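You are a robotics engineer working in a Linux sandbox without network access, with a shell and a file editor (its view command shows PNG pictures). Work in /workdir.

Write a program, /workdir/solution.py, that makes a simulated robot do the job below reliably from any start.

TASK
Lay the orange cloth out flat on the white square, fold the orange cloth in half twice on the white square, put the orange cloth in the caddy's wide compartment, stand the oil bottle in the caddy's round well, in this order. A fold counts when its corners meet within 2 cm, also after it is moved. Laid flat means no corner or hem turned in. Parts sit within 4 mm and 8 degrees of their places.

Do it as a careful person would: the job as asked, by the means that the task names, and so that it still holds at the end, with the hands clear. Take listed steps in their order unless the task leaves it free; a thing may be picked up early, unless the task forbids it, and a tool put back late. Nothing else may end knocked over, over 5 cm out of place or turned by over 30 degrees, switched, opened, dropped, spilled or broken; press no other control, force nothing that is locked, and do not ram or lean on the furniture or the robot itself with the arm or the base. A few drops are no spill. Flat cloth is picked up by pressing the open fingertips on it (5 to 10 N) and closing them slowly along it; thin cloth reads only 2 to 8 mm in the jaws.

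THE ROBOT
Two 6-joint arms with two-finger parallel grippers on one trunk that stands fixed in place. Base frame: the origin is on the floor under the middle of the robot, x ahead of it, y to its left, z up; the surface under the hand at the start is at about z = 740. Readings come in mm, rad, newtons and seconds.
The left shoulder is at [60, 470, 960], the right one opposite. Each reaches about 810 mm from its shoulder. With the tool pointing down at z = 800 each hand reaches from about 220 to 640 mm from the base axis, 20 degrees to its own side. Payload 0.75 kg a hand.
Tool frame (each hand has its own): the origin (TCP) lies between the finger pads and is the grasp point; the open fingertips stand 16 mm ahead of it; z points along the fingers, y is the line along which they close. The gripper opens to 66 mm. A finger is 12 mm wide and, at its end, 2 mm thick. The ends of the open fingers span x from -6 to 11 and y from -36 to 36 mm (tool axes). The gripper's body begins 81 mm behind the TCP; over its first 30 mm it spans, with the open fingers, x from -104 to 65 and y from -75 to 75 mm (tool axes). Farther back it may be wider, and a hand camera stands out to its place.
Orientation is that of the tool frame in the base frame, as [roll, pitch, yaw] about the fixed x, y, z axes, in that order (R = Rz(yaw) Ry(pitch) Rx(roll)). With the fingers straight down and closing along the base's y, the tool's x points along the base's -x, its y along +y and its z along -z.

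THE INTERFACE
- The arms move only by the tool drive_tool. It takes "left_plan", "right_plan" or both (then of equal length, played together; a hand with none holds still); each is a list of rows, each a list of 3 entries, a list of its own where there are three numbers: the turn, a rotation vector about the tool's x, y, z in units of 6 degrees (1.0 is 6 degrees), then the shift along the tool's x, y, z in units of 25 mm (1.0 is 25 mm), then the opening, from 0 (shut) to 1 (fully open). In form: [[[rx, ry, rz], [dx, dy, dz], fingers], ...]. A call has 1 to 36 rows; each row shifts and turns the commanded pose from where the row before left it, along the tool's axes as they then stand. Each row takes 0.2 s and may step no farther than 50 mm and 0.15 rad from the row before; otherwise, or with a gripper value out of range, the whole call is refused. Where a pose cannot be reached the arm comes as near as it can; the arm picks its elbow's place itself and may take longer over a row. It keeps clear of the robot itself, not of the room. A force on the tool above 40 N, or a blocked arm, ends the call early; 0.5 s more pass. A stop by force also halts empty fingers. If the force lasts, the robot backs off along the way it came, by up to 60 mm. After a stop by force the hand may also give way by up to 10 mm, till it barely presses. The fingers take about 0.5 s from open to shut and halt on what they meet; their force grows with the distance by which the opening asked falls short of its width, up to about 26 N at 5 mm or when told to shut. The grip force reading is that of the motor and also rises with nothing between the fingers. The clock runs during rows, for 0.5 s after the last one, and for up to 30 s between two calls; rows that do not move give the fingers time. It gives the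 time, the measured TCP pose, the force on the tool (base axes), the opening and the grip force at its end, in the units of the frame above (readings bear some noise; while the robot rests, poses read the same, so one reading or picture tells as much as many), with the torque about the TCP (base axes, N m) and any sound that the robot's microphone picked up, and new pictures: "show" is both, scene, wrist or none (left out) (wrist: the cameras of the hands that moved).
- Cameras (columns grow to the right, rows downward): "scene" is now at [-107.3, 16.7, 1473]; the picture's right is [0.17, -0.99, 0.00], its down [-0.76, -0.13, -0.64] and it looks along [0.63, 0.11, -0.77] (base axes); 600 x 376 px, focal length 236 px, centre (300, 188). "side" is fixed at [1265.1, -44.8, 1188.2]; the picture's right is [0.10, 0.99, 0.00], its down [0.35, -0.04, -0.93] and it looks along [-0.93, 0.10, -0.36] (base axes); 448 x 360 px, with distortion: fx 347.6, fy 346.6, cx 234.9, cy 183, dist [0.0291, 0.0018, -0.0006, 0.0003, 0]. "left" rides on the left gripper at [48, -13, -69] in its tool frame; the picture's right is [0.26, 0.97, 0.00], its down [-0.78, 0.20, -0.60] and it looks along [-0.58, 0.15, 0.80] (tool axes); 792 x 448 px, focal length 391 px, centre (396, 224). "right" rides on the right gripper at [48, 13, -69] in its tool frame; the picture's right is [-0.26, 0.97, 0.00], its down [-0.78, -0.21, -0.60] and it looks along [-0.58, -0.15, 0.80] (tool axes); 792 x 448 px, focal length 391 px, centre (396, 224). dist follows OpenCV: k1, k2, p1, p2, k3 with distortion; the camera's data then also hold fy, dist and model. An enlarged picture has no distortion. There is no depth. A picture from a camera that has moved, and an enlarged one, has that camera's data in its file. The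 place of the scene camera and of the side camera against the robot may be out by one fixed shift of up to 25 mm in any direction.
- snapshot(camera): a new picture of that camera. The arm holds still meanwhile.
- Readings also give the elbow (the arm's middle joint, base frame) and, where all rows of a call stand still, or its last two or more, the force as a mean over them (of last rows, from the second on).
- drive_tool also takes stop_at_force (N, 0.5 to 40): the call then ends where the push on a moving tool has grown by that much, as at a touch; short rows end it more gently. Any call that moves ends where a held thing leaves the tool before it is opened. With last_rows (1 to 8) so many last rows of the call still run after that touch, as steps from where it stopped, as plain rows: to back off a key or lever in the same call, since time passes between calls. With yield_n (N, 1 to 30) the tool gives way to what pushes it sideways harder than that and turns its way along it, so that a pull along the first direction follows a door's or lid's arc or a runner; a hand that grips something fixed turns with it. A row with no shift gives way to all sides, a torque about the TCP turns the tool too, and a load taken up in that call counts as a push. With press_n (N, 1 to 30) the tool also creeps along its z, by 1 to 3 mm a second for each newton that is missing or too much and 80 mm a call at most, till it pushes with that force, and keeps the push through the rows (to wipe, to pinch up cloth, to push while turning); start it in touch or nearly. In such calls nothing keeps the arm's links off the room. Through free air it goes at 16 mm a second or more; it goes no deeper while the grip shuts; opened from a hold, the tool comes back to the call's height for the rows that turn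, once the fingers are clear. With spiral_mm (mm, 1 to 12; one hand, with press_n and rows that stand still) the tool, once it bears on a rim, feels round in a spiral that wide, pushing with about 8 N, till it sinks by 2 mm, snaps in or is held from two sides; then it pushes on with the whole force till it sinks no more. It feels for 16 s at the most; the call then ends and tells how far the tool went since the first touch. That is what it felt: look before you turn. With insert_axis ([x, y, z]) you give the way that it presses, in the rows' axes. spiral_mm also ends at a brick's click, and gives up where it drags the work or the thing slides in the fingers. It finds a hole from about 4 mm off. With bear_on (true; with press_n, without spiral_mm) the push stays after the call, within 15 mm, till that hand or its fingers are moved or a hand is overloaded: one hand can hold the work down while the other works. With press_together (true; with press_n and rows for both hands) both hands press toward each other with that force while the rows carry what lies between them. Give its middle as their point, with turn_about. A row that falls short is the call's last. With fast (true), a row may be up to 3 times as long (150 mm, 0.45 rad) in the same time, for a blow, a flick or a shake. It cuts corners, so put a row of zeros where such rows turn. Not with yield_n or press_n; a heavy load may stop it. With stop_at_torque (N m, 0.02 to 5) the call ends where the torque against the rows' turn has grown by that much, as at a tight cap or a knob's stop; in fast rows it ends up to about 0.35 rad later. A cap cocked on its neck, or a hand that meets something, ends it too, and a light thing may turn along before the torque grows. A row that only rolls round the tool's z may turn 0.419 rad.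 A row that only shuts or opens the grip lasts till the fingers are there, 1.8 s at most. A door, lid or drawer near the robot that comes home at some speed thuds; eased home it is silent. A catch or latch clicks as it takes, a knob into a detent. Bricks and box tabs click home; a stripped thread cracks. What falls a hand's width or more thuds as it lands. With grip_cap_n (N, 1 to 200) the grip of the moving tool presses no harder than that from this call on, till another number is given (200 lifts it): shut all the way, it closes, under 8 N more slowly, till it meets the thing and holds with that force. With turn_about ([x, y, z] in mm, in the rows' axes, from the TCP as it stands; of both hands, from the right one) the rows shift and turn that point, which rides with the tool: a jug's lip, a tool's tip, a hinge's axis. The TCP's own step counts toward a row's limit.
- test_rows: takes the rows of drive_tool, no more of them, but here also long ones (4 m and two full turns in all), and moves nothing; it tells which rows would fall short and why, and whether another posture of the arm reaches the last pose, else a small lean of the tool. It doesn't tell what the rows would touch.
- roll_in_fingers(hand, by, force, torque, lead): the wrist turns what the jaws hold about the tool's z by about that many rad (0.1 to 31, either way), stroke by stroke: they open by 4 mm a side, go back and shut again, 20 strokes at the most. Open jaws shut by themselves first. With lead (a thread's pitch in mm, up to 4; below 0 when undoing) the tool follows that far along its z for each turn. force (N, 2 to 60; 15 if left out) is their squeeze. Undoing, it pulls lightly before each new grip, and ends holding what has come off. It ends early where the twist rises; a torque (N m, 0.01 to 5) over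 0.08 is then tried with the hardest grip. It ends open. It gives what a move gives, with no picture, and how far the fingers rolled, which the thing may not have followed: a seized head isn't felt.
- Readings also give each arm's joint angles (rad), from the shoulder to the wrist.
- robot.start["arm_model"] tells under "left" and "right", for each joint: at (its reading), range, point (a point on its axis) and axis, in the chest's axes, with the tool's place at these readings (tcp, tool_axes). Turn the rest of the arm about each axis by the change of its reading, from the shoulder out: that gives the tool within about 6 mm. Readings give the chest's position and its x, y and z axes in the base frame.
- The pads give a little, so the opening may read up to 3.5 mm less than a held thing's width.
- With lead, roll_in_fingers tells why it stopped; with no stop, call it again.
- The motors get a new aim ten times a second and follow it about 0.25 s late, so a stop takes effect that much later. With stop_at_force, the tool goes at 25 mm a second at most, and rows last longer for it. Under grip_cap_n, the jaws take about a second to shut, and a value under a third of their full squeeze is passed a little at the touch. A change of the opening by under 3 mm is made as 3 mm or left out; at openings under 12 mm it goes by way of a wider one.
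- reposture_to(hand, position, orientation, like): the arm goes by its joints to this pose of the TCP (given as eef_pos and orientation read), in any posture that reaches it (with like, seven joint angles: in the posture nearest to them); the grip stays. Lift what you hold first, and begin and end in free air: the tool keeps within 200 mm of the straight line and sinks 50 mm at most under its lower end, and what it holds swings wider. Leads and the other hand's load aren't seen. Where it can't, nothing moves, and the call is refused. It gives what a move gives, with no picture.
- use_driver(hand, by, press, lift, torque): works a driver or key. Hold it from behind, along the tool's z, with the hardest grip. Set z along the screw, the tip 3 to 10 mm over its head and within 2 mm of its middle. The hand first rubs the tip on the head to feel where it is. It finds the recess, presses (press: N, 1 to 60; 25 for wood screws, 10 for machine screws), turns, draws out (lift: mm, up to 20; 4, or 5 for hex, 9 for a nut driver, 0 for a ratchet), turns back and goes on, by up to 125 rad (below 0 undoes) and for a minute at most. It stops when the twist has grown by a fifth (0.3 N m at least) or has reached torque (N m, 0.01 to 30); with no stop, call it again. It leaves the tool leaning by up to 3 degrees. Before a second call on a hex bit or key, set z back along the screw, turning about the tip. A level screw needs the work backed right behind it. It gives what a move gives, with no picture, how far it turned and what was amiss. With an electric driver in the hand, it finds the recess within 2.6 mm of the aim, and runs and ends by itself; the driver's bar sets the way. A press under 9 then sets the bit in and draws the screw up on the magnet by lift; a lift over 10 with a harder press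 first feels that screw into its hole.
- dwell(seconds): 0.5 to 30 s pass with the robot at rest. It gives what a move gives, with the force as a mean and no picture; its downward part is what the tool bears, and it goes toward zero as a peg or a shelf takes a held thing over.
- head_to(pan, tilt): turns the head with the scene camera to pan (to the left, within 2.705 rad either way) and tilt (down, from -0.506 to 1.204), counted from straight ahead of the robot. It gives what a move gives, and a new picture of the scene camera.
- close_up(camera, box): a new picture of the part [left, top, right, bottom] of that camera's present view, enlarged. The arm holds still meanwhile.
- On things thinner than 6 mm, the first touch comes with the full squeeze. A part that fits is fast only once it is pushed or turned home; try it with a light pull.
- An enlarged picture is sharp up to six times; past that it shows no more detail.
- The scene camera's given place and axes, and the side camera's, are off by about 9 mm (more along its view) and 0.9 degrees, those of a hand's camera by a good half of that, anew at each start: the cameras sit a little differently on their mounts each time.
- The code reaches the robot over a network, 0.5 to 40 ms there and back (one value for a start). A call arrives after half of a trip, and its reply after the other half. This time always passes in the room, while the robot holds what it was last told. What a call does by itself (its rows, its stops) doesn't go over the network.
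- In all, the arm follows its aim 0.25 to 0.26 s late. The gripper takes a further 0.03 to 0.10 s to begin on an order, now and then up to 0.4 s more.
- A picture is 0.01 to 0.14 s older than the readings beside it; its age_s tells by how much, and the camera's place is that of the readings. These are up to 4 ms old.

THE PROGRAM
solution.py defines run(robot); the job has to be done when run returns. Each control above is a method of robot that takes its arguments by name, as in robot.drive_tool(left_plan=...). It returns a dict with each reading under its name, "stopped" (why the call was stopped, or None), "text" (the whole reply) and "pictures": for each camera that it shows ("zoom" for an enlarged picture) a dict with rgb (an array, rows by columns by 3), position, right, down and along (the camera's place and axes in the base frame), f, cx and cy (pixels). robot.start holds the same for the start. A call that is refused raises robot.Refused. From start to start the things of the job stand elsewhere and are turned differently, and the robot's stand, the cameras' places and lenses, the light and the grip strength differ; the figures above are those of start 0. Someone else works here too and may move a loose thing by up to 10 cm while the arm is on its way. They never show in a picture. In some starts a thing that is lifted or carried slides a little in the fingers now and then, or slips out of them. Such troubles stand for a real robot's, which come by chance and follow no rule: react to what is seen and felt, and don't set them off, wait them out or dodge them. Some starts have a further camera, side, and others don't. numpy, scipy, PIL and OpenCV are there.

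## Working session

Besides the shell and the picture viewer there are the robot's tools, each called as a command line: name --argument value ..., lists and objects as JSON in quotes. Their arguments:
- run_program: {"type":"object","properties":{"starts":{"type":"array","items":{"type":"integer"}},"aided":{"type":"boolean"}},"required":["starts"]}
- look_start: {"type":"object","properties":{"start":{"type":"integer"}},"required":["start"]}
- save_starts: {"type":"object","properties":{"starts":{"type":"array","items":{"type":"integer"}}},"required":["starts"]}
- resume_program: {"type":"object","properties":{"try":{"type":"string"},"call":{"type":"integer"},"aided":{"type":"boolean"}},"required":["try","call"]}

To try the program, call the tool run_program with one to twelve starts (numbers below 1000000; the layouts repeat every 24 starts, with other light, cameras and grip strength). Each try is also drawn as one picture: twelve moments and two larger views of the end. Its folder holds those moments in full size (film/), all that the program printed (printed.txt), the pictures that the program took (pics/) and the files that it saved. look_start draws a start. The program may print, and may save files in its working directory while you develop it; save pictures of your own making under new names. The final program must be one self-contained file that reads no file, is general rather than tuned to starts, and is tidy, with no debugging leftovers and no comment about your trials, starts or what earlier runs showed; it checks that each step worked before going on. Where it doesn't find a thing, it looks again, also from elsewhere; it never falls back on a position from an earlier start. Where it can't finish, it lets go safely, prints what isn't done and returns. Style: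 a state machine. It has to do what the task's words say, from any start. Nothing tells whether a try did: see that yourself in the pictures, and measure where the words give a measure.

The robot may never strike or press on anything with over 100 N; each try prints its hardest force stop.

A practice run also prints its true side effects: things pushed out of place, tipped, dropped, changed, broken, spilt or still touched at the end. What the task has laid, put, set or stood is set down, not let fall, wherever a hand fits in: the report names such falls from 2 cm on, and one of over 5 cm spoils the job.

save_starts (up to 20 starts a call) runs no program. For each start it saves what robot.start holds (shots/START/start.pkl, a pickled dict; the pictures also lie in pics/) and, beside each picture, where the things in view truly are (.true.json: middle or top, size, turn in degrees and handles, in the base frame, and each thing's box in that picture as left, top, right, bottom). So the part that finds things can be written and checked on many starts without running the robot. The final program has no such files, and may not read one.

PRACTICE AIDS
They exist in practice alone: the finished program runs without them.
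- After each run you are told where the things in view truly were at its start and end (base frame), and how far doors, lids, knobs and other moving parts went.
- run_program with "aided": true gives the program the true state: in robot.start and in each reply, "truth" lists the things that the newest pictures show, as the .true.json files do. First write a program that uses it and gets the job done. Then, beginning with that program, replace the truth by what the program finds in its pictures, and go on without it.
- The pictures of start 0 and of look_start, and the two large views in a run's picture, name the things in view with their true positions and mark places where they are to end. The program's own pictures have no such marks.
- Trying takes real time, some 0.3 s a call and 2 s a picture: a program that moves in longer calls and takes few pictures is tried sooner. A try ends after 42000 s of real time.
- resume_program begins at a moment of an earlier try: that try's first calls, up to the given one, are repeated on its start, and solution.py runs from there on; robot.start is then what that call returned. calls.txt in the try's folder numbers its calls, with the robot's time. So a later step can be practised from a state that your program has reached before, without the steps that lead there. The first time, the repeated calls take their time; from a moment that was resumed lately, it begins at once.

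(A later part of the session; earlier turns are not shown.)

```bash
cd /workdir; wc -l src/*.py | tail -60; cat src/job_look.py src/job_flat.py
```

```text
    19 src/e1.py
    36 src/e2.py
    80 src/e3.py
   102 src/e4.py
    25 src/exp_common.py
    53 src/grip.py
   326 src/handling.py
   120 src/job_bottle.py
   295 src/job_flat.py
   102 src/job_fold.py
   166 src/job_look.py
     4 src/main.py
    51 src/r10.py
    33 src/r11.py
    22 src/r12.py
    19 src/r13.py
    33 src/r14.py
    11 src/r15.py
     7 src/r16.py
     2 src/r17.py
    21 src/r18.py
     2 src/r19.py
     2 src/r20.py
     7 src/r21.py
     6 src/r22.py
    14 src/r23.py
    13 src/r24.py
    20 src/r25.py
    41 src/r26.py
    14 src/r27.py
    21 src/r28.py
     5 src/r29.py
    63 src/r3.py
    15 src/r30.py
     8 src/r31.py
     6 src/r32.py
     6 src/r33.py
    10 src/r34.py
    26 src/r35.py
    25 src/r36.py
    10 src/r37.py
     8 src/r38.py
     5 src/r39.py
    85 src/r4.py
    15 src/r40.py
    24 src/r41.py
    23 src/r42.py
    47 src/r5.py
    31 src/r6.py
    72 src/r7.py
    24 src/r8.py
    18 src/r9.py
    99 src/things.py
   231 src/vision.py
   141 src/x1.py
    11 src/x2.py
    49 src/x3.py
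    57 src/x4.py
    55 src/x5.py
  3363 total


# ---------------------------------------------------------------- the job

NEAR, FAR = (3, 0), (2, 1)  # the corners for the left and the right hand
TIME_LIMIT = 1500.0  # seconds
TURNED_IN = 9.5  # a corner that looks cut off by more is folded
CURLED = {3: 4.3, 0: 6.0}  # a near corner that looks cut off by more points up
SCOOPS = ((12, 3.5), (14, 3.5), (10, 3.5), (8, 3.5), (12, 2.8), (10, 2.6), (4, 2.0), (0, 2.0), (0, 2.0))  # rise, least hold


class Job:
    """A state machine: each state is a method that acts, checks the outcome and gives the next state, or None."""

    STEPS = ("lay the cloth flat on the square", "fold it in half twice", "put it in the caddy", "stand the bottle in the well")
    HEAD_POSES = ((0.0, 0.85), (-0.25, 0.95), (0.25, 0.75))

    def __init__(self, robot):
        self.robot = robot
        self.arms = Arms(robot)
        self.eyes = Eyes(robot, self.arms)
        self.handler = Handler(self.arms)
        self.done = [False] * len(self.STEPS)
        self.spent = collections.Counter()
        self.random = np.random.default_rng(0)
        self.square, self.view, self.cloth = None, None, None
        self.well, self.caddy_yaw, self.grip = None, 0.0, None
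        self.just_held, self.flaps, self.cuts, self.hem = [], [], None, None
        self.wear = np.zeros(4)  # how often each corner has been pinched
        self.spine_end, self.inset = None, 0.0

    def run(self):
        state = self.find_square
        while state and (self.arms.last["time_s"] < TIME_LIMIT or self.done[1]):
            try:
                state = state()
            except self.robot.Refused:
                state = self.start_over if self.spend("refusal", 3) else None
        try:
            self.free_hands()
            self.step_aside()
            self.park(["right"])
        except self.robot.Refused:
            print("Not done: take the hands clear")
        for step, done in zip(self.STEPS, self.done):
            if not done:
                print("Not done:", step)

    def spend(self, what, most):
        """Counts an attempt; False once there have been too many."""
        self.spent[what] += 1
        return self.spent[what] <= most

    def free_hands(self):
        if self.grip:
            self.leave_bottle()
        if self.handler.held:
            self.handler.let_go(list(self.handler.held))

    def start_over(self):
        for hand in HANDS:
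            self.arms.take_over(hand)
        self.free_hands()
        return self.find_square if self.square is None else self.take_bottle if self.done[2] else self.survey

    # ------------------------------------------------------------ moving about and looking

    def park(self, hands=HANDS, wide=True):
        """Lifts the hands and takes them to the sides, out of the scene camera's way."""
        paths = {}
        for hand in hands:
            tip, axes = self.arms.aim(hand)
            place = np.array([340.0, 470.0 * SIDE[hand], 1010.0])
            if not wide:
                place = np.array([np.clip(tip[0], 330.0, 520.0), self.square[1] + 250.0 * SIDE[hand], 900.0])
                place[1] = SIDE[hand] * max(SIDE[hand] * place[1], 230.0)
            if norm(tip - place) > 30:
                paths[hand] = [(raised(tip, max(tip[2], 840.0)), axes), (place, attitude(-0.3 * SIDE[hand]), 36.0)]
        if paths:
            self.arms.move(paths, speed=240)
        for hand in hands:
            if hand in self.arms.unsure or norm(self.arms.miss(hand)) > 14:
                self.arms.take_over(hand)

    def step_aside(self):
        """Takes the left hand out of the view of the caddy and the bottle."""
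        tip, axes = self.arms.aim("left")
        place = np.array([290.0, 610.0, 1030.0])
        if norm(tip - place) > 30:
            self.arms.move({"left": [(raised(tip, max(tip[2], 930.0)), axes), (place, attitude(0.5))]}, speed=240)

    def find_square(self):
        """Finds the white square, and from the hands' pictures of it how the arms and cameras truly sit."""
        self.park()
        self.eyes.turn_head(*self.HEAD_POSES[self.spent["square"]])
        middle = rough_square(self.eyes.scene(raised(rectangle(np.array([520.0, 20.0]), (680, 800)), TABLE)))
        if middle is not None:
            scene = self.eyes.scene(raised(rectangle(middle, SQUARE + 130), TABLE))
            self.square = self.eyes.calibrate(middle, scene, self.shots_around(middle))
        if self.square is not None:
            return self.take_tip
        return self.find_square if self.spend("square", len(self.HEAD_POSES) - 1) else None

    def shots_around(self, middle):
        shots = {hand: [] for hand in HANDS}
        for around, distance, height in ((1.6, 370, 260), (2.4, 270, 330), (1.4, 250, 280), (1.8, 220, 180)):
            paths = {}
            for hand in HANDS:
                tip = raised(middle + distance * heading(SIDE[hand] * around), TABLE + height + 20 * self.spent["square"])
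                tip[0] = np.clip(tip[0], 290.0, 560.0)
                toward = middle - tip[:2]
                paths[hand] = [(tip, attitude(bearing(toward), np.arctan2(norm(toward), height) - 0.42), FULL_OPEN)]
            self.arms.move(paths, speed=240)
            self.arms.rest(HANDS, show="wrist")
            for hand in HANDS:
                shots[hand].append(self.eyes.raw_wrist(hand))
        return shots

    def see_cloth(self):
        zone = rectangle(self.square + [0, -170], (680, 820))
        outline = orange_outline(self.eyes.scene(raised(zone, TABLE)), self.square)
        if outline is not None:
            low, high = outline.points.min(0), outline.points.max(0)
            zone = rectangle((low + high) / 2, np.maximum(high - low + 70, (200, 460)))
            self.view = self.eyes.scene(raised(zone, TABLE))
            outline = orange_outline(self.view, self.square) or outline
        self.cloth = outline
        return outline

    def look_down(self, hand, place, back, z, tilt):
        """A hand's picture from above a place."""
        yaw = radial(hand, place)
        spot, tip = place - back * heading(yaw), self.arms.aim(hand)[0]
        height = max(z, TABLE + BOTTLE_HEIGHT + 45)
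        self.arms.move({hand: [(raised(tip, max(tip[2], height)),),
                               (raised(spot, height), attitude(yaw, tilt), FULL_OPEN), (raised(spot, z),)]})
        self.arms.rest([hand], show="wrist")
        return self.eyes.wrist(hand)

    def caddy_views(self):
        """Pictures of the caddy and the bottle: the scene camera's, and as long as more are wanted, the left hand's."""
        self.step_aside()
        yield self.see_caddy()
        for offset in ((20, 420), (100, 300), (-60, 560)):
            view = self.look_down("left", self.square + offset, 0.0, TABLE + 300, 0.55)
            self.note_caddy(view)
            yield view
        self.step_aside()

    def see_caddy(self):
        view = self.eyes.scene(raised(rectangle(self.square + [20, 420], (520, 560)), CADDY_TOP))
        self.note_caddy(view)
        return view

    def note_caddy(self, view):
        """Finds the well and the caddy's heading; a well that is hidden keeps its last place."""
        well = find_well(view, self.square + [100, 330], 140)
        if well is not None:
            self.well, self.caddy_yaw = well, caddy_yaw(view, well)

    def find_caddy(self):
        return any(self.well is not None for _ in self.caddy_views())

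    def on_table(self, pinch):
        offset = pinch.middle - self.square
        return bool(pinch.stance) and offset[0] > 14 - TABLE_FRONT and offset[1] > 14 - TABLE_RIGHT

    # ------------------------------------------------------------ states that lay the cloth flat

    def survey(self):
        """Looks at the free cloth and picks the next step from how open it lies."""
        self.done = [False] * len(self.STEPS)
        self.park(wide=False)
        cloth = self.see_cloth()
        if cloth is None:
            return self.search_cloth
        sheet = Sheet(cloth)
        slack = 1.0 + 0.1 * np.clip(self.spent["lay"] - 4, 0, 4)
        turned_in = sheet.cuts > TURNED_IN * slack
        curl = {k: sheet.cuts[k] / CURLED[k] for k in NEAR}
        if self.lies_spread():
            rounds, before, self.cuts = self.spent["smooth"], self.cuts, sheet.cuts
            self.flaps = [k for k in range(4) if turned_in[k] and (rounds <= 1 or sheet.cuts[k] < before[k] - 3)
                          or rounds == 0 and (k in FAR or curl[k] > 1)]
            if self.flaps and self.spend("smooth", 4):
                return self.smooth_corners
        slack += 0.25 * np.clip(self.wear[list(FAR)].mean() - 1, 0, 1)  # one more lay would bring worn corners near
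        if not turned_in.any() and max(curl.values()) < slack ** 2 and self.lies_open(1.9):
            if self.lies_open(slack) and self.lies_on_square():
                self.done[0] = True
                return self.fold_once
            if self.spend("tug", 2):
                return self.tug
        if cloth.area > 0.58 * CLOTH ** 2 and self.spent["hem"] < (6 if cloth.area > 0.85 * CLOTH ** 2 else 3):
            return self.take_hem
        return self.take_tip

    def lies_spread(self):
        """Whether nothing but corners is turned in."""
        sheet = Sheet(self.cloth)
        return self.cloth.area > 0.93 * CLOTH ** 2 and sheet.fill > 0.94 and max(sheet.waviness) < 30

    def lies_open(self, slack):
        """Whether the outline is a full rectangle with straight sides."""
        sheet = Sheet(self.cloth)
        return (self.cloth.area > (1.02 - 0.035 * slack) * CLOTH ** 2 and sheet.fill > 1 - 0.015 * slack
                and max(sheet.waviness) < 9 * slack and abs(sheet.sides[0] - sheet.sides[2]) < 12 * slack)

    def lies_on_square(self):
        return np.abs(self.cloth.points - self.square).max() < SQUARE / 2 + 1 and abs(Sheet(self.cloth).yaw) < 0.13

    def flat_place(self):
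        """Where the open cloth is best laid: on the square, as near to the hands' common reach as that allows."""
        return self.square + np.clip([470.0, 0.0] - self.square, [-22, -18], [22, 18])

    def corner_pinches(self, sheet, pair, insets, opening):
        """For the left and the right corner of a pair, as far as insets names them and the hands reach them."""
        pinches = [Pinch(hand, sheet.corners[k] + insets[k] * sheet.inward[k], sheet.inward[k], opening, partner=sheet.corners[other])
                   for hand, k, other in zip(HANDS, pair, pair[::-1]) if k in insets]
        pinches = [pinch for pinch in pinches if self.on_table(pinch)]
        if pinches:
            self.park([hand for hand in HANDS if hand not in (pinch.hand for pinch in pinches)], wide=False)
        return pinches

    def smooth_corners(self):
        """A corner that has been pinched stays folded over until a finger has pressed it flat."""
        sheet = Sheet(self.cloth)
        insets = {k: max(-3.0, min(2 * sheet.gaps[k] - 42, sheet.gaps[k] - 4)) for k in self.flaps}
        for pair in (NEAR, FAR):
            pinches = self.corner_pinches(sheet, pair, insets, FULL_OPEN)
            if pinches:
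                self.handler.smooth(pinches)
        return self.survey

    def slide_to(self, place):
        """Two fingertips near the leading corners slide the open cloth to a place and pull it straight."""
        sheet = Sheet(self.cloth)
        ahead = 1.0 if place[0] > sheet.middle[0] else -1.0
        for behind, inside in ((32.0, 18.0), (45.0, 15.0), (60.0, 13.0), (80.0, 13.0), (110.0, 13.0)):
            strokes = {}
            for hand, index in zip(HANDS, FAR if ahead > 0 else NEAR):
                inset = np.array([ahead * behind, SIDE[hand] * inside])
                goal = place + np.array([ahead * np.mean(sheet.sides[::2]), SIDE[hand] * (sheet.sides[2 - int(ahead)] + 8)]) / 2
                strokes[hand] = (sheet.corners[index] - turned(inset, sheet.yaw), goal - inset)
            if self.handler.drag(strokes):
                return True
        return False

    def tug(self):
        return self.survey if self.slide_to(self.flat_place()) else self.take_hem

    def take_tip(self):
        """The right hand takes the likeliest corner and draws the cloth out by it."""
        self.park()
        cloth = self.see_cloth()
        if cloth is None:
            return self.search_cloth
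        tips = [(corner_odds(self.view, cloth, tip) + self.random.uniform(0.0, 0.3), tip) for tip in cloth.tips]
        tips += [(-9.0, Tip(point, unit(cloth.middle - point))) for point in cloth.points[::20]]
        choices = []
        for odds, tip in tips:
            pinch = self.anchor_pinch(tip)
            if self.on_table(pinch):
                again = any(norm(tip.place - spot) < 50 for spot in self.just_held)
                choices.append((odds - 0.5 * pinch.tilt - 2.0 * pinch.askew - 2.5 * again, pinch))
        self.just_held, self.spent["hem"] = [], 0
        if not choices:
            return self.fetch
        pinch = max(choices, key=lambda choice: choice[0])[1]
        start = np.array([max(335.0, self.square[0] - 225), min(self.square[1] + 240, 175.0)])
        if self.handler.pinch([pinch]) and self.handler.lay_kite(start, start + 540 * heading(-1.36)):
            self.spent["miss"] = self.spent["tail"] = self.spent["apex"] = 0
            return self.take_tail
        self.spent["miss"] += 1
        self.handler.let_go(["right"])
        return self.take_tip

    def anchor_pinch(self, tip):
        return Pinch.at_tip("right", tip, opening=30.0 + 8.0 * min(self.spent["miss"], 2))

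    def search_cloth(self):
        """Cloth that the scene camera doesn't show on the table is looked for in the caddy, and with the hands' cameras."""
        if not self.spend("search", 4):
            return None
        self.park()
        if self.see_cloth():
            return self.survey
        spots = covered_floor(self.see_caddy(), self.well, self.caddy_yaw) if self.find_caddy() else []
        if spots:
            return self.bring(Pinch("left", np.mean(spots, 0) - [0, 20], [0, 1], 40.0), 190.0)
        for hand, offset in (("left", (0, 100)), ("right", (-100, -250)), ("right", (100, -350))):
            self.cloth = orange_outline(self.look_down(hand, self.square + offset, 0.0, TABLE + 300, 0.55), self.square)
            self.park([hand])
            if self.cloth:
                return self.fetch
        return None

    def fetch(self):
        """Cloth with no tip in the right hand's reach is taken anywhere by its edge, with either hand."""
        cloth = self.cloth
        pinches = [Pinch(hand, point, cloth.middle - point, 40.0) for point in cloth.points[::10] for hand in HANDS]
        pinches = [pinch for pinch in pinches if self.on_table(pinch)]
        if not pinches or not self.spend("fetch", 4):
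            return None
        return self.bring(min(pinches, key=lambda pinch: pinch.tilt + pinch.askew + abs(pinch.middle[1]) / 500), 40.0)

    def bring(self, pinch, height):
        """Takes the cloth by this pinch to where both hands reach it."""
        if pinch.stance and self.handler.pinch([pinch]):
            self.arms.move({pinch.hand: [(raised(pinch.middle, TABLE + height),), (np.array([400.0, -60.0, TABLE + height]),)]})
        self.handler.let_go([pinch.hand])
        return self.take_tip

    def drop_anchor(self):
        self.just_held = [self.arms.pose("right")[0][:2]]
        self.handler.let_go(list(self.handler.held) or ["right"])
        return self.take_tip

    def free_hem(self):
        """Pinches for the two corners of a whole hem that faces the robot, well away from the held tip; or None."""
        for left, right in self.cloth.whole_hems():
            pinches = [Pinch.at_tip("left", left, right.place), Pinch.at_tip("right", right, left.place)]
            if (0.3 < bearing(left.place - right.place) < 2.0 and norm(right.place - self.arms.pose("right")[0][:2]) > 150
                    and all(map(self.on_table, pinches))):
                return pinches
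        return None

    def take_free_hem(self):
        self.handler.let_go(["right"])
        if not self.handler.pinch(self.hem):
            self.handler.let_go(HANDS)
            return self.survey
        self.wear = self.wear.mean() + np.array([1, 1, 0, 1])
        return self.lay_away

    def take_tail(self):
        """The left hand takes the hem near the far end; stretched between the hands, the cloth hangs in two flaps.

        Taken by its near hem, it is laid down with the larger flap underneath, whose corners then lie flat.
        """
        cloth = self.see_cloth()
        if cloth is None:
            return self.drop_anchor
        self.hem = self.free_hem()
        if self.hem:
            return self.take_free_hem
        anchor = self.arms.pose("right")[0][:2]
        reaches = np.linalg.norm(cloth.points - anchor, axis=1)
        index = int(np.argmax(reaches))
        tail, choices = cloth.points[index], []
        for way in (1, -1):
            steps = int(np.clip(cloth.edge_from(index, way)[2] - 20, 76, 96) / Outline.STEP)
            before, spot, after = cloth.points[(index + way * steps + np.array([-9, 0, 9])) % len(reaches)]
            pinch = Pinch.along_hem("left", spot, way * (after - before), turned(after - before, np.pi / 2), 9.0, 36.0)
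            spread = abs(cross2(unit(spot - tail), unit(anchor - tail)))
            if self.on_table(pinch) and spread > 0.3:
                choices.append((min(spread, 0.6) + 0.25 * (way > 0) - 0.2 * pinch.tilt, pinch))
        if not choices or reaches.max() < 340 - 12 * min(self.spent["short"], 3):
            self.spent["short"] += 1
            return self.drop_anchor
        if not self.handler.pinch([max(choices, key=lambda choice: choice[0])[1]]):
            self.handler.let_go(["left"])
            self.park(["left"])
            return self.take_tail if self.spend("tail", 3) else self.drop_anchor
        span = norm(self.arms.pose("left")[0][:2] - anchor) + 5
        start = np.array([max(275.0, self.square[0] - 275), min(self.square[1] + 120, 150.0) - span / 2])
        if not self.handler.lay(start, start + [335, 0], 248.0, span):
            self.handler.let_go(HANDS)
            return self.survey
        self.handler.let_go(["left"])
        return self.take_apex

    def take_apex(self):
        """The triangle's apex is a neighbour of the held corner; by these two the cloth hangs open."""
        self.park(["left"], wide=False)
        cloth = self.see_cloth()
        if cloth is None or not self.handler.holds("right"):
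            return self.drop_anchor
        self.hem = self.free_hem()
        if self.hem:
            return self.take_free_hem
        anchor = self.arms.pose("right")[0][:2]
        apex = cloth.farthest(cloth.points @ heading(np.pi + 0.25))
        pinch = Pinch.at_tip("left", apex, anchor)
        if not (self.on_table(pinch) and 205 < norm(apex.place - anchor) < 335):
            return self.drop_anchor
        if not self.handler.pinch([pinch]):
            self.handler.let_go(["left"])
            return self.take_apex if self.spend("apex", 3) else self.drop_anchor
        self.wear = self.wear.mean() + np.array([1, 0, 0, 1])
        return self.lay_toward

    def take_hem(self):
        """Both hands take the two soundest neighbouring corners of the roughly spread cloth, to turn it over by them.

        What was tucked under then lies on top. Corners that have been held stay curled up a little. That does no harm
        at the far hem, which is folded inside, so the last lay is one away from the robot, by the near corners.
        """
        sheet, choices = Sheet(self.cloth), []
        is_spread = self.lies_spread()
        tips = sheet.tips
        if is_spread:
            tips = [Tip(corner + gap * inward, inward) if cut > TURNED_IN else tip
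                    for tip, corner, inward, gap, cut in zip(tips, sheet.corners, sheet.inward, sheet.gaps, sheet.cuts)]
        flaws = 6.0 * np.maximum(sheet.skews - 0.06, 0.0) + np.clip(sheet.cuts - TURNED_IN, 0.0, 9.0) / 3
        for pair, liking in ((NEAR, 0.7 * is_spread), (FAR, 0.0), ((2, 3), -0.4), ((0, 1), -0.4)):
            left, right = (tips[k] for k in pair)
            line = left.place - right.place
            pinches = [Pinch.at_tip("left", left, right.place), Pinch.at_tip("right", right, left.place)]
            clean = left.cornerness + right.cornerness
            if (all(map(self.on_table, pinches)) and 205 < norm(line) < 335 and unit(line)[1] > -0.25
                    and (clean > 1.2 or self.cloth.area > 0.75 * CLOTH ** 2)):
                again = sum(norm(tip.place - spot) < 60 for tip in (left, right) for spot in self.just_held)
                value = liking - flaws[list(pair)].sum() - max(280 - norm(line), 0) / 20 - sum(0.2 * p.tilt + p.askew for p in pinches)
                wear = self.wear[[pair[1], (pair[0] + 2) % 4, (pair[1] + 2) % 4, pair[0]]] + [1, 0, 0, 1]
                value -= 0.3 * np.clip(wear[[0, 3] if pair == FAR else [1, 2]] - 1, 0, 2).sum()
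                if not is_spread:
                    value += 0.3 * clean - 0.2 * again + self.random.uniform(0, 0.4)
                choices.append((value, pair, pinches, wear))
        if not choices:
            return self.take_tip
        self.spent["hem"] += 1
        _, pair, pinches, wear = max(choices, key=lambda choice: choice[0])
        if not self.handler.pinch(pinches):
            self.handler.let_go(HANDS)
            return self.survey
        self.wear = wear
        return self.lay_toward if pair == FAR else self.lay_away

    def held_span(self):
        """How far apart the hands have to be to stretch the hem between them."""
        span = norm(self.arms.pose("left")[0] - self.arms.pose("right")[0])
        return span + np.clip(276 - span, 3, 16)

    def farthest(self, reach):
        """How far ahead both hands get with the held hem, when each stays within this reach of its shoulder."""
        aside = SHOULDER["left"][1] + abs(self.flat_place()[1]) - self.held_span() / 2
        return SHOULDER["left"][0] + np.sqrt(reach ** 2 - aside ** 2)

    def lay_toward(self):
        end = max(np.clip(self.square[0] - 155, 287.0, 315.0), self.square[0] - TABLE_FRONT + 35)
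        return self.lay_open(min(end + 375, self.farthest(745.0)), end)

    def lay_away(self):
        nearest = max(STAND_FRONT + 30, self.square[0] - TABLE_FRONT - 20)
        end = min(max(self.flat_place()[0] + CLOTH / 2, nearest + 345), self.farthest(705.0))
        self.wear = self.wear[[1, 0, 3, 2]]
        return self.lay_open(max(end - 375, nearest), end)

    def lay_open(self, start, end):
        """Hung by two corners, the cloth falls open; it is laid down so that the free hem trails."""
        y = self.flat_place()[1]
        laid = self.handler.lay(np.array([start, y]), np.array([end, y]), 288.0, self.held_span(), by_corners=True)
        self.just_held = [self.arms.pose(hand)[0][:2] for hand in HANDS]
        if laid:
            self.handler.slip_off(HANDS)
        else:
            self.handler.let_go(HANDS)
        self.spent["lay"] += 1
        self.spent["tug"] = self.spent["smooth"] = 0
        return self.survey
```

```bash
cd /workdir; cat src/handling.py src/job_fold.py
```

```text
# ---------------------------------------------------------------- handling cloth

PRESS = 9.0  # newtons
SCOOP_LEAN = 0.75
CREEP = 1.4 * UP  # a row that doesn't move at all would wait for the fingers


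class Pinch:
    """Where a hand is to pinch: the outer finger's spot, the way from it to the inner finger, and the opening.

    The inner finger stays put while the jaws shut, unless the pinch is centred. Partner is the other hand's place,
    and thickness is what the jaws read at least when they have a good hold.
    """

    def __init__(self, hand, outer, inward, opening, centred=False, partner=None, stance=None, thickness=1.45):
        self.hand, self.opening, self.centred, self.thickness = hand, opening, centred, thickness
        self.middle = outer + unit(inward) * opening / 2
        outward = heading(radial(hand, self.middle))
        utmost = self.middle + outward * (6.0 + max(0.0, outward @ unit(inward)) * opening / 2 * (not centred))
        self.stance = stance or level_attitude(hand, raised(utmost, TABLE), bearing(inward) + np.pi / 2, partner)
        if self.middle[0] < STAND_FRONT + 7 + 0.1 * abs(self.middle[1] - SHOULDER[hand][1]):
            self.stance = None
        if self.stance:
            self.yaw, self.tilt = self.stance
            self.axes = attitude(self.yaw, self.tilt)
            self.sign = np.sign(self.axes[:2, 1] @ inward)
            self.line = self.sign * self.axes[:2, 1]
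            self.askew = abs(float(cross2(self.line, unit(inward))))

    @classmethod
    def at_tip(cls, hand, tip, partner=None, opening=30.0):
        """A small bite of a tip, along its middle line; a larger one would crease it for good."""
        return cls(hand, tip.place - 2.0 * tip.inward, tip.inward, opening, partner=partner)

    @classmethod
    def along_hem(cls, hand, place, along, inside, inset, opening, centred=False):
        """A pleat across a hem, with both fingers on the cloth even where the jaws can't be set parallel to it."""
        across = turned(unit(along), np.pi / 2)
        across *= np.sign(across @ inside)
        pinch = cls(hand, place - opening / 2 * unit(along) + inset * across, along, opening, centred)
        if pinch.stance:
            pinch.middle = pinch.middle + across * max(0.0, pinch.askew * opening / 2 - 2.0)
        return pinch

    def touch(self):
        """The tool's tip when the fingers touch down."""
        pad = np.clip(2.5 + 20 * self.tilt, -4.0, 9.0)
        return raised(self.middle - pad * self.axes[:2, 0], touch_height(self.axes))

    def face_about(self):
        """The same pinch with the hand turned by half a turn."""
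        self.yaw, self.tilt, self.sign = wrapped(self.yaw + np.pi), -self.tilt, -self.sign
        self.axes = attitude(self.yaw, self.tilt)

    def rolled(self, angle):
        """The axes with the outer finger raised by this angle."""
        return spin(angle * raised(turned(self.line, np.pi / 2), 0.0)) @ self.axes

    def widen(self, more):
        self.opening += more
        if not self.centred:
            self.middle = self.middle + self.line * (more / 2 + 3.0)


def leant(axes, toward, angle):
    """The axes with the fingers swung toward a level direction."""
    return spin(angle * np.cross(-UP, raised(unit(toward[:2]), 0.0))) @ axes


def leaning(hand, tip, yaw, toward, angle):
    """Axes that lean by up to this angle: less where the arm's reach would bring the gripper down to the table."""
    for part in np.linspace(1, 0, 11):
        axes = leant(attitude(yaw), toward, part * angle)
        if -within_reach(hand, tip, axes)[2, 2] > np.cos(0.87):
            break
    return axes


def touch_height(axes):
    return TABLE + 0.5 + 9.0 * norm(axes[:2, 2])


class Handler:
    """The hands' moves with the cloth."""

    def __init__(self, arms):
        self.arms = arms
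        self.held = {}

    def holds(self, *hands):
        return all(hand in self.held and 0.7 < self.arms.width(hand) < 14 for hand in hands)

    def hover(self, spots):
        """Steers the tips till they stand right above their spots. Gives the aims that this took."""
        aims = dict(spots)
        for _ in range(3):
            self.arms.move({hand: [(aim + 7 * UP,)] for hand, aim in aims.items()}, speed=60)
            off = {hand: raised(self.arms.pose(hand)[0] - spot, 0.0) for hand, spot in spots.items()}
            if max(map(norm, off.values())) < 0.9:
                break
            aims = {hand: aims[hand] - 0.8 * np.clip(off[hand], -6, 6) for hand in spots}
        return aims

    def press_on(self, spots):
        """From just above, sets each tip on its spot and presses. Gives the poses that keep up the push."""
        arms = self.arms
        arms.play({hand: [(spot + height * UP, arms.aim(hand)[1], arms.opening[hand], push)
                          for height, push in ((4.0, 0.0), (0.5, 0.0), (0.0, PRESS))] for hand, spot in spots.items()})
        return {hand: (raised(spot, arms.pose(hand)[0][2] - 0.5), arms.aim(hand)[1]) for hand, spot in spots.items()}

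    def shut_on(self, pinches):
        spots = {p.hand: p.touch() for p in pinches}
        poses, tracks = self.press_on(self.hover(spots) if pinches[0].centred else spots), {}
        for p in pinches:
            tip, axes = poses[p.hand]
            slide = 0.0 if p.centred else p.sign / 2
            tracks[p.hand] = [(tip + slide * (p.opening - width) * axes[:, 1] + CREEP * (0.5 - row % 2), axes, width, PRESS)
                              for row, width in enumerate((*np.linspace(p.opening, 13.0, 6)[1:], 0.0, 0.0), 1)]
            self.held[p.hand] = p
        self.arms.play(tracks)

    def pinch(self, pinches):
        """Presses the open fingertips on the cloth and shuts them. True if every hand then holds some."""
        arms = self.arms
        if not arms.move({p.hand: [(p.touch() + 80 * UP, p.axes, p.opening),
                                   (p.touch() + 40 * UP,), (p.touch() + 12 * UP,)] for p in pinches}):
            return False
        self.shut_on(pinches)
        missed = [p for p in pinches if arms.width(p.hand) < p.thickness]
        if missed:
            for p in missed:
                p.widen(10.0)
            arms.move({p.hand: [(arms.aim(p.hand)[0] + UP, None, 20.0), (arms.aim(p.hand)[0] + 2 * UP, None, p.opening),
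                                (arms.aim(p.hand)[0] + 20 * UP,), (p.touch() + 16 * UP,)] for p in missed})
            self.shut_on(missed)
        return self.holds(*(p.hand for p in pinches))

    def let_go(self, hands, sweep=(0.0, 0.0), floor=TABLE):
        """Opens the jaws close above the floor and lifts them; a sweep lays over the flap that stood in them."""
        arms, paths = self.arms, {}
        high = [hand for hand in hands if self.holds(hand) and arms.aim(hand)[0][2] > floor + 25]
        for nearer in (0.0, 0.2, 0.2) if high else ():
            places = {hand: arms.aim(hand)[0] + nearer * (SHOULDER[hand] - arms.aim(hand)[0]) for hand in high}
            if arms.move({hand: [(raised(place, floor + 18),)] for hand, place in places.items()}, speed=120):
                break
        for hand in hands:
            tip = arms.aim(hand)[0]
            away = tip + raised(sweep, 0.0)
            paths[hand] = [(tip + CREEP, None, 16.0), (tip, None, 16.0 if any(sweep) else 36.0),
                           (tip + CREEP,), (away,), (away + 45 * UP,)]
            self.held.pop(hand, None)
        arms.move(paths, speed=110)

    def drag(self, strokes):
        """Presses the fingertips on the cloth and slides it: (from, to) for each hand. False if out of reach."""
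        stances = {hand: level_attitude(hand, raised(max(ends, key=lambda p: norm(p - SHOULDER[hand][:2])), TABLE),
                                        radial(hand, ends[1]), strokes[OTHER[hand]][1]) for hand, ends in strokes.items()}
        if not all(stances.values()):
            return False
        arms = self.arms
        axes = {hand: attitude(*stance) for hand, stance in stances.items()}
        spots = {hand: raised(strokes[hand][0], touch_height(axes[hand])) for hand in strokes}
        if not arms.move({hand: [(spot + 70 * UP, axes[hand], 16.0), (spot + 12 * UP,)] for hand, spot in spots.items()}):
            return False
        poses = self.press_on(spots)
        lags = {hand: np.zeros(2) for hand in strokes}
        longest = max(norm(end - start) for start, end in strokes.values())
        for share in (min(1.0, 14.0 / longest), min(1.0, 30.0 / longest), 1.0):
            places = {hand: start + share * (end - start) for hand, (start, end) in strokes.items()}
            if not arms.move({hand: [(raised(places[hand] - lags[hand], poses[hand][0][2]),)] for hand in strokes}, 70, PRESS):
                break
            lags = {hand: np.clip(arms.miss(hand)[:2], -12, 12) for hand in strokes}
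        arms.move({hand: [(arms.aim(hand)[0] + 45 * UP,)] for hand in strokes}, speed=110)
        return True

    def stroke(self, pinches, steps):
        """The inner finger pins the cloth while the outer one goes through (opening, height above the cloth) steps."""
        arms = self.arms

        def pose(p, pin, width, lift):
            return pin + raised(-p.line * width / 2, lift / 2), p.rolled(lift / width), width

        pins = {p.hand: p.touch() + raised(p.line * p.opening / 2, 0.0) for p in pinches}
        starts = {p.hand: pose(p, pins[p.hand], *steps[0]) for p in pinches}
        if not arms.move({hand: [(tip + 70 * UP, axes, width), (tip + 35 * UP,), (tip + 12 * UP,)]
                          for hand, (tip, axes, width) in starts.items()}):
            return
        pressed = self.press_on({hand: start[0] for hand, start in starts.items()})
        arms.play({p.hand: [(*pose(p, pins[p.hand] + pressed[p.hand][0] - starts[p.hand][0], *step), PRESS)
                            for step in steps[1:]] for p in pinches})
        arms.move({p.hand: [(arms.aim(p.hand)[0] + 50 * UP,)] for p in pinches}, speed=130)

    def smooth(self, pinches):
        """A pinch backward: the outer finger skims over the corner and unfolds what lies on top of it."""
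        self.stroke(pinches, list(zip(np.linspace(13.0, FULL_OPEN, 9), np.linspace(2.6, 0.8, 9))))

    def slip_off(self, hands):
        """Opens the leaning jaws and draws them back off the cloth."""
        paths = {}
        for hand in hands:
            tip, axes = self.arms.aim(hand)
            paths[hand] = [(tip + CREEP, None, 16.0), (tip, None, 26.0), (tip - 25 * axes[:, 2], None, 30.0),
                           (tip - 40 * axes[:, 2] + 25 * UP,)]
            self.held.pop(hand, None)
        self.arms.move(paths, speed=110)

    @staticmethod
    def trail(length, travel, slack=20.0, last=6.0):
        """(distance, height) of a hand that lays hanging cloth down: level at first, so that its end trails."""
        laid = min(25 + slack, 0.3 * length)
        return [(0.0, length + slack), (travel - length + laid - 10, length - laid), (travel - 25, last + 12), (travel, last)]

    def lay_kite(self, start, end):
        """Hangs the cloth from the right hand and draws it out on the table. True if the hand still holds it."""
        arms = self.arms
        tip, upright = arms.aim("right")[0], attitude(bearing(end - start) + np.pi / 2)
        arms.move({"right": [(raised(tip[:2] + 25 * self.held["right"].line, TABLE + 90),)]})
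        if self.holds("right"):
            arms.move({"right": [(raised((tip[:2] + start) / 2, TABLE + 380), upright), (raised(start, TABLE + 445), upright)]})
            self.put_down({"right": [(raised(start + gone * unit(end - start), TABLE + height), upright)
                                     for gone, height in self.trail(392.0, norm(end - start), 32.0, 14.0)]})
        return self.holds("right")

    def put_down(self, paths, speed=200.0):
        self.arms.move(paths, speed=speed)

    def lay(self, start, end, length, span, ease=16.0, by_corners=False):
        """Both hands lift the cloth till it hangs by this length, stretch it across the way and lay it from start to end.

        Jaws that hold corners turn with them, which keeps the hem between them from rolling over, and end leaning.
        True if both hands still hold the cloth.
        """
        arms = self.arms
        tips = {hand: arms.pose(hand)[0][:2] for hand in HANDS}
        middle, line = (tips["left"] + tips["right"]) / 2, tips["left"] - tips["right"]
        turn = wrapped(np.pi / 2 - bearing(line))
        yaws = {hand: radial(hand, tips[hand]) + wrapped(bearing(arms.aim(hand)[1][:2, 1]) - np.pi / 2 - radial(hand, tips[hand]))
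                for hand in HANDS}
        way = np.sign(end[0] - start[0])
        twists = {hand: by_corners * (0.7 * way * SIDE[hand] - wrapped(yaws[hand] - bearing(line), np.pi)) for hand in HANDS}

        def waypoint(hand, place, height, share, width, twisted=0.0):
            half = SIDE[hand] * width / 2 * heading(bearing(line) + share * turn)
            tip = raised(place + half, TABLE + height)
            yaw = yaws[hand] + share * turn + twisted * twists[hand]
            yaw = np.clip(yaw, radial(hand, tip) - 2.6, radial(hand, tip) + 2.6)
            return tip, attitude(yaw, lean_from(place - half, tip, yaw))

        arms.move({hand: [(raised(tips[hand] - SIDE[hand] * ease / 2 * unit(line), TABLE + 45),)] for hand in HANDS})
        if not self.holds(*HANDS):
            return False
        lift, down = {}, {}
        for hand in HANDS:
            lift[hand] = [waypoint(hand, middle + share * (start - middle), np.interp(share, [0.0, 0.8], [90.0, length + 35]),
                                   share, norm(line) - ease, share / 2) for share in np.linspace(0, 1, 6)]
            lift[hand].append(waypoint(hand, start, length + 35, 1.0, span, 0.5))
            down[hand] = [waypoint(hand, start + gone * unit(end - start), height, 1.0, span, twisted)
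                          for (gone, height), twisted in zip(self.trail(length, norm(end - start)), (0.5, 0.7, 1.0, 1.0))]
            tip, axes = down[hand][-1]
            yaw = bearing(axes[:2, 1]) - np.pi / 2
            if by_corners:
                inward = heading(-SIDE[hand] * (2.0 if way > 0 else 0.6))
                ends = [tip + raised([-way * back, 0], up) for (tip, _), back, up in zip(down[hand][-2:], (35, 14), (55, 26))]
                down[hand][-2:] = [(tip, leaning(hand, tip, yaw, inward, lean)) for tip, lean in zip(ends, (0.6, 0.8))]
                continue
            stance = extension(hand, tip, axes) > WRIST_REACH and level_attitude(hand, raised(tip, TABLE), yaw)
            if stance:
                axes = attitude(*stance) @ spin(np.pi * UP * (abs(wrapped(stance[0] - yaw)) > np.pi / 2))
            down[hand][-2:] = [(tip + 9 * norm(axes[:2, 2]) * UP, axes) for tip, _ in down[hand][-2:]]
        arms.move(lift)
        self.put_down(down)
        return self.holds(*HANDS)

    def fan(self, target):
        """The left hand carries its end of a strip's spine over to the other end, and lets go there.

        It first peels the strip back along the diagonal, then circles the spine's middle, so the flap is never slack.
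        Held high, the flap doesn't drag the lower half along. At last the fingers lean toward the flap, so that its
        two layers lie as they will once they are free.
        """
        arms = self.arms
        start = arms.pose("left")[0][:2]
        along = unit(target - start)
        across = turned(along, np.pi / 2)
        pivot = (start + target) / 2 - 17 * across
        yaw = wrapped(bearing(arms.aim("left")[1][:2, 1]) - np.pi / 2)

        def mirrored(angle, height, share=1.0, lean=0.0):
            normal = turned(along, angle)
            place = start + 2 * share * normal * ((pivot - start) @ normal)
            tip = raised(place - (share == 1) * unit(place - pivot) * max(height - 35, 0) ** 1.5 / 14, TABLE + height)
            return tip, leaning("left", tip, yaw - share * (np.pi - 2 * angle), turned(across, 2 * angle), lean)

        peel = [mirrored(np.pi / 4, height, share) for share, height in ((0.15, 35.0), (0.5, 75.0), (1.0, 55.0))]
        circle = [mirrored(angle, np.interp(angle, [0.0, 0.05, 0.55, np.pi / 4], [15.0, 65.0, 65.0, 55.0]),
                           lean=np.interp(angle, [np.pi / 8, np.pi / 4], [0.7, 0.0]))
                  for angle in (*np.linspace(np.pi / 4, 0, 9)[1:-1], 0.05, 0.0)]
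        arms.move({"left": peel + circle}, speed=110)
        self.slip_off(["left"])

    def scoop(self, place, inward, rise):
        """The left hand leans till its lower finger slides under a fold, and shuts on the fold.

        That finger lifts the fold by rise, and on to the other one; an upper finger that came down would drag the top
        layer back. The smaller the rise, the surer is the hold.
        """
        arms, opening = self.arms, min(36.0 + 1.25 * rise, 46.0)
        axes = leant(attitude(bearing(inward) + np.pi / 2), inward, SCOOP_LEAN)
        axes = within_reach("left", raised(place, TABLE + 12), axes)
        to_middle = axes[:, 1] * np.sign(axes[2, 1]) * opening / 2

        def tip(gone, height):
            return raised(place + gone * inward, TABLE + 1.6 + height) + to_middle

        if not arms.move({"left": [(tip(-30, 110), axes, opening), (tip(-30, 70),), (tip(-22, 25),), (tip(-18, 10),)]}):
            return
        level = (self.press_on({"left": tip(-16, 0)})["left"][0] - tip(-16, 0))[2] + 1.0
        arms.move({"left": [(tip(-16, level + 0.5),), (tip(9, level),)]}, speed=45)
        gone, level = 9 + 0.4 * rise, level + rise
        arms.move({"left": [(tip(gone, level),)]}, speed=45)
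        travels = (opening - 5) * np.array([0.16, 0.32, 0.48, 0.64, 0.8, 1.0, 1.0])
        arms.play({"left": [(tip(gone + 0.34 * travel, level + 0.3 * travel) + CREEP * (row % 2), axes,
                             (opening - travel) * (row < 6), 0.0) for row, travel in enumerate(travels, 1)]})
        self.held["left"] = None

    # ------------------------------------------------------------ states that fold the cloth and put it away

    def fold_once(self):
        """Lifted by the middles of its side hems, the cloth hangs in half; it is laid down so, spine first."""
        arms, corners = self.arms, Sheet(self.cloth).corners
        pinches = []
        for hand, near, far in (("left", 3, 2), ("right", 0, 1)):
            middle = (corners[near] + corners[far]) / 2
            pinches.append(Pinch.along_hem(hand, middle, corners[far] - corners[near], self.cloth.middle - middle, 11.0, 40.0, True))
        if not all(map(self.on_table, pinches)):
            return self.take_hem
        if pinches[0].yaw < 0:
            pinches[0].face_about()  # the left hand needs half a turn to the right for the second fold
        if not self.handler.pinch(pinches):
            self.handler.let_go(HANDS)
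            return self.survey
        self.inset = self.cloth.depth(arms.pose("left")[0]) + 40.0 * abs(pinches[0].tilt)  # a slanted pleat swings the flap farther
        span = norm(arms.pose("left")[0] - arms.pose("right")[0])
        room = (SQUARE - np.mean(Sheet(self.cloth).sides[1::2])) / 2 - 8
        end = np.array([max(self.square[0] - 158, 345.0 if self.square[1] > -30 else 0.0),
                        self.square[1] + np.clip(60 - self.square[1], 8 - room, room)])
        if not self.handler.lay(end + [200, 0], end, 132.0, span + 2, ease=4.0):
            self.handler.let_go(HANDS)
            return self.survey
        self.spine_end = arms.pose("right")[0][:2]
        self.handler.let_go(["right"], sweep=(-22.0, 0.0))
        return self.fold_twice

    def fold_twice(self):
        """The left hand, which has kept its hold, folds the strip's left half onto the right one."""
        self.park(["right"])
        sheet = Sheet(self.cloth) if self.see_cloth() else None
        start = self.arms.pose("left")[0][:2]
        along = unit(self.spine_end - start)
        edge = sheet and crossing((start, along), (sheet.corners[0], unit(sheet.corners[1] - sheet.corners[0])))
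        if edge is None or norm(edge - self.spine_end) > 35 or not 125 < sheet.sides[0] < 175:
            self.handler.let_go(["left"])
            return self.survey
        stretch = max(norm(edge - SHOULDER["left"][:2]) - 707, 0.0)  # so does the lean that a long reach forces on the hand
        self.handler.fan(edge + turned([9.0 - self.inset - stretch / 4, -2.0], bearing(along)))
        self.spent["spine"] = 0
        return self.pat_corner

    def pat_corner(self):
        """A finger smooths down the four corners, where a curled one would prop up the others."""
        self.step_aside()
        if self.see_cloth() is None:
            return self.survey
        sheet = Sheet(self.cloth)
        pinch = Pinch("right", sheet.corners[1] - 3.0 * sheet.inward[1], sheet.inward[1], FULL_OPEN)
        if self.on_table(pinch):
            self.handler.smooth([pinch])
            self.park(["right"])
        return self.check_quarter

    def check_quarter(self):
        self.step_aside()
        if self.see_cloth() is None:
            return self.survey
        sides = Sheet(self.cloth).sides
        if sides.min() < 130 or sides.max() > 185:
            return self.survey
        self.done[1] = True
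        return self.take_spine

    def take_spine(self):
        """The left hand takes the middle of the last fold, which faces the caddy and wraps all the layers."""
        if not self.find_caddy() or not self.spend("spine", len(SCOOPS)):
            return None
        corners = Sheet(self.cloth).corners
        rise, least = SCOOPS[self.spent["spine"] - 1]
        self.handler.scoop(corners[2:].mean(0), turned(unit(corners[2] - corners[3]), -np.pi / 2), rise)
        if not self.handler.holds("left") or self.arms.width("left") < least:
            self.handler.slip_off(["left"])
            return self.check_quarter
        return self.stow_cloth

    def stow_cloth(self):
        """Trailing behind the hand, the folded cloth slides over the caddy's wall and sinks into the compartment.

        The hand rights itself on the way, since a leaning gripper would reach as far as the bottle.
        """
        arms = self.arms
        tip, axes = arms.aim("left")
        arms.move({"left": [(raised(tip[:2] - 30 * unit(axes[:2, 2]), TABLE + 38),)]}, speed=110)
        middle, way = self.well - WELL_TO_COMPARTMENT * heading(self.caddy_yaw), heading(self.caddy_yaw + np.pi / 2)
        path = ((-175, 75, SCOOP_LEAN), (-70, 66, 0.7), (-20, 44, 0.4), (20, 34, 0.1), (62, 34, 0.08))
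        self.handler.put_down({"left": [(raised(middle + gone * way, TABLE + height), leant(attitude(self.caddy_yaw), -way, lean))
                                        for gone, height, lean in path]}, 85)
        self.handler.let_go(["left"], floor=CADDY_FLOOR + 6)
        return self.check_stowed

    def check_stowed(self):
        """A quarter that covers the middle of the compartment's floor lies within its walls."""
        self.step_aside()
        if self.see_cloth():
            return self.check_quarter
        if len(covered_floor(self.see_caddy(), self.well, self.caddy_yaw)) < 6:
            return self.survey
        self.done[2] = True
        return self.take_bottle
```

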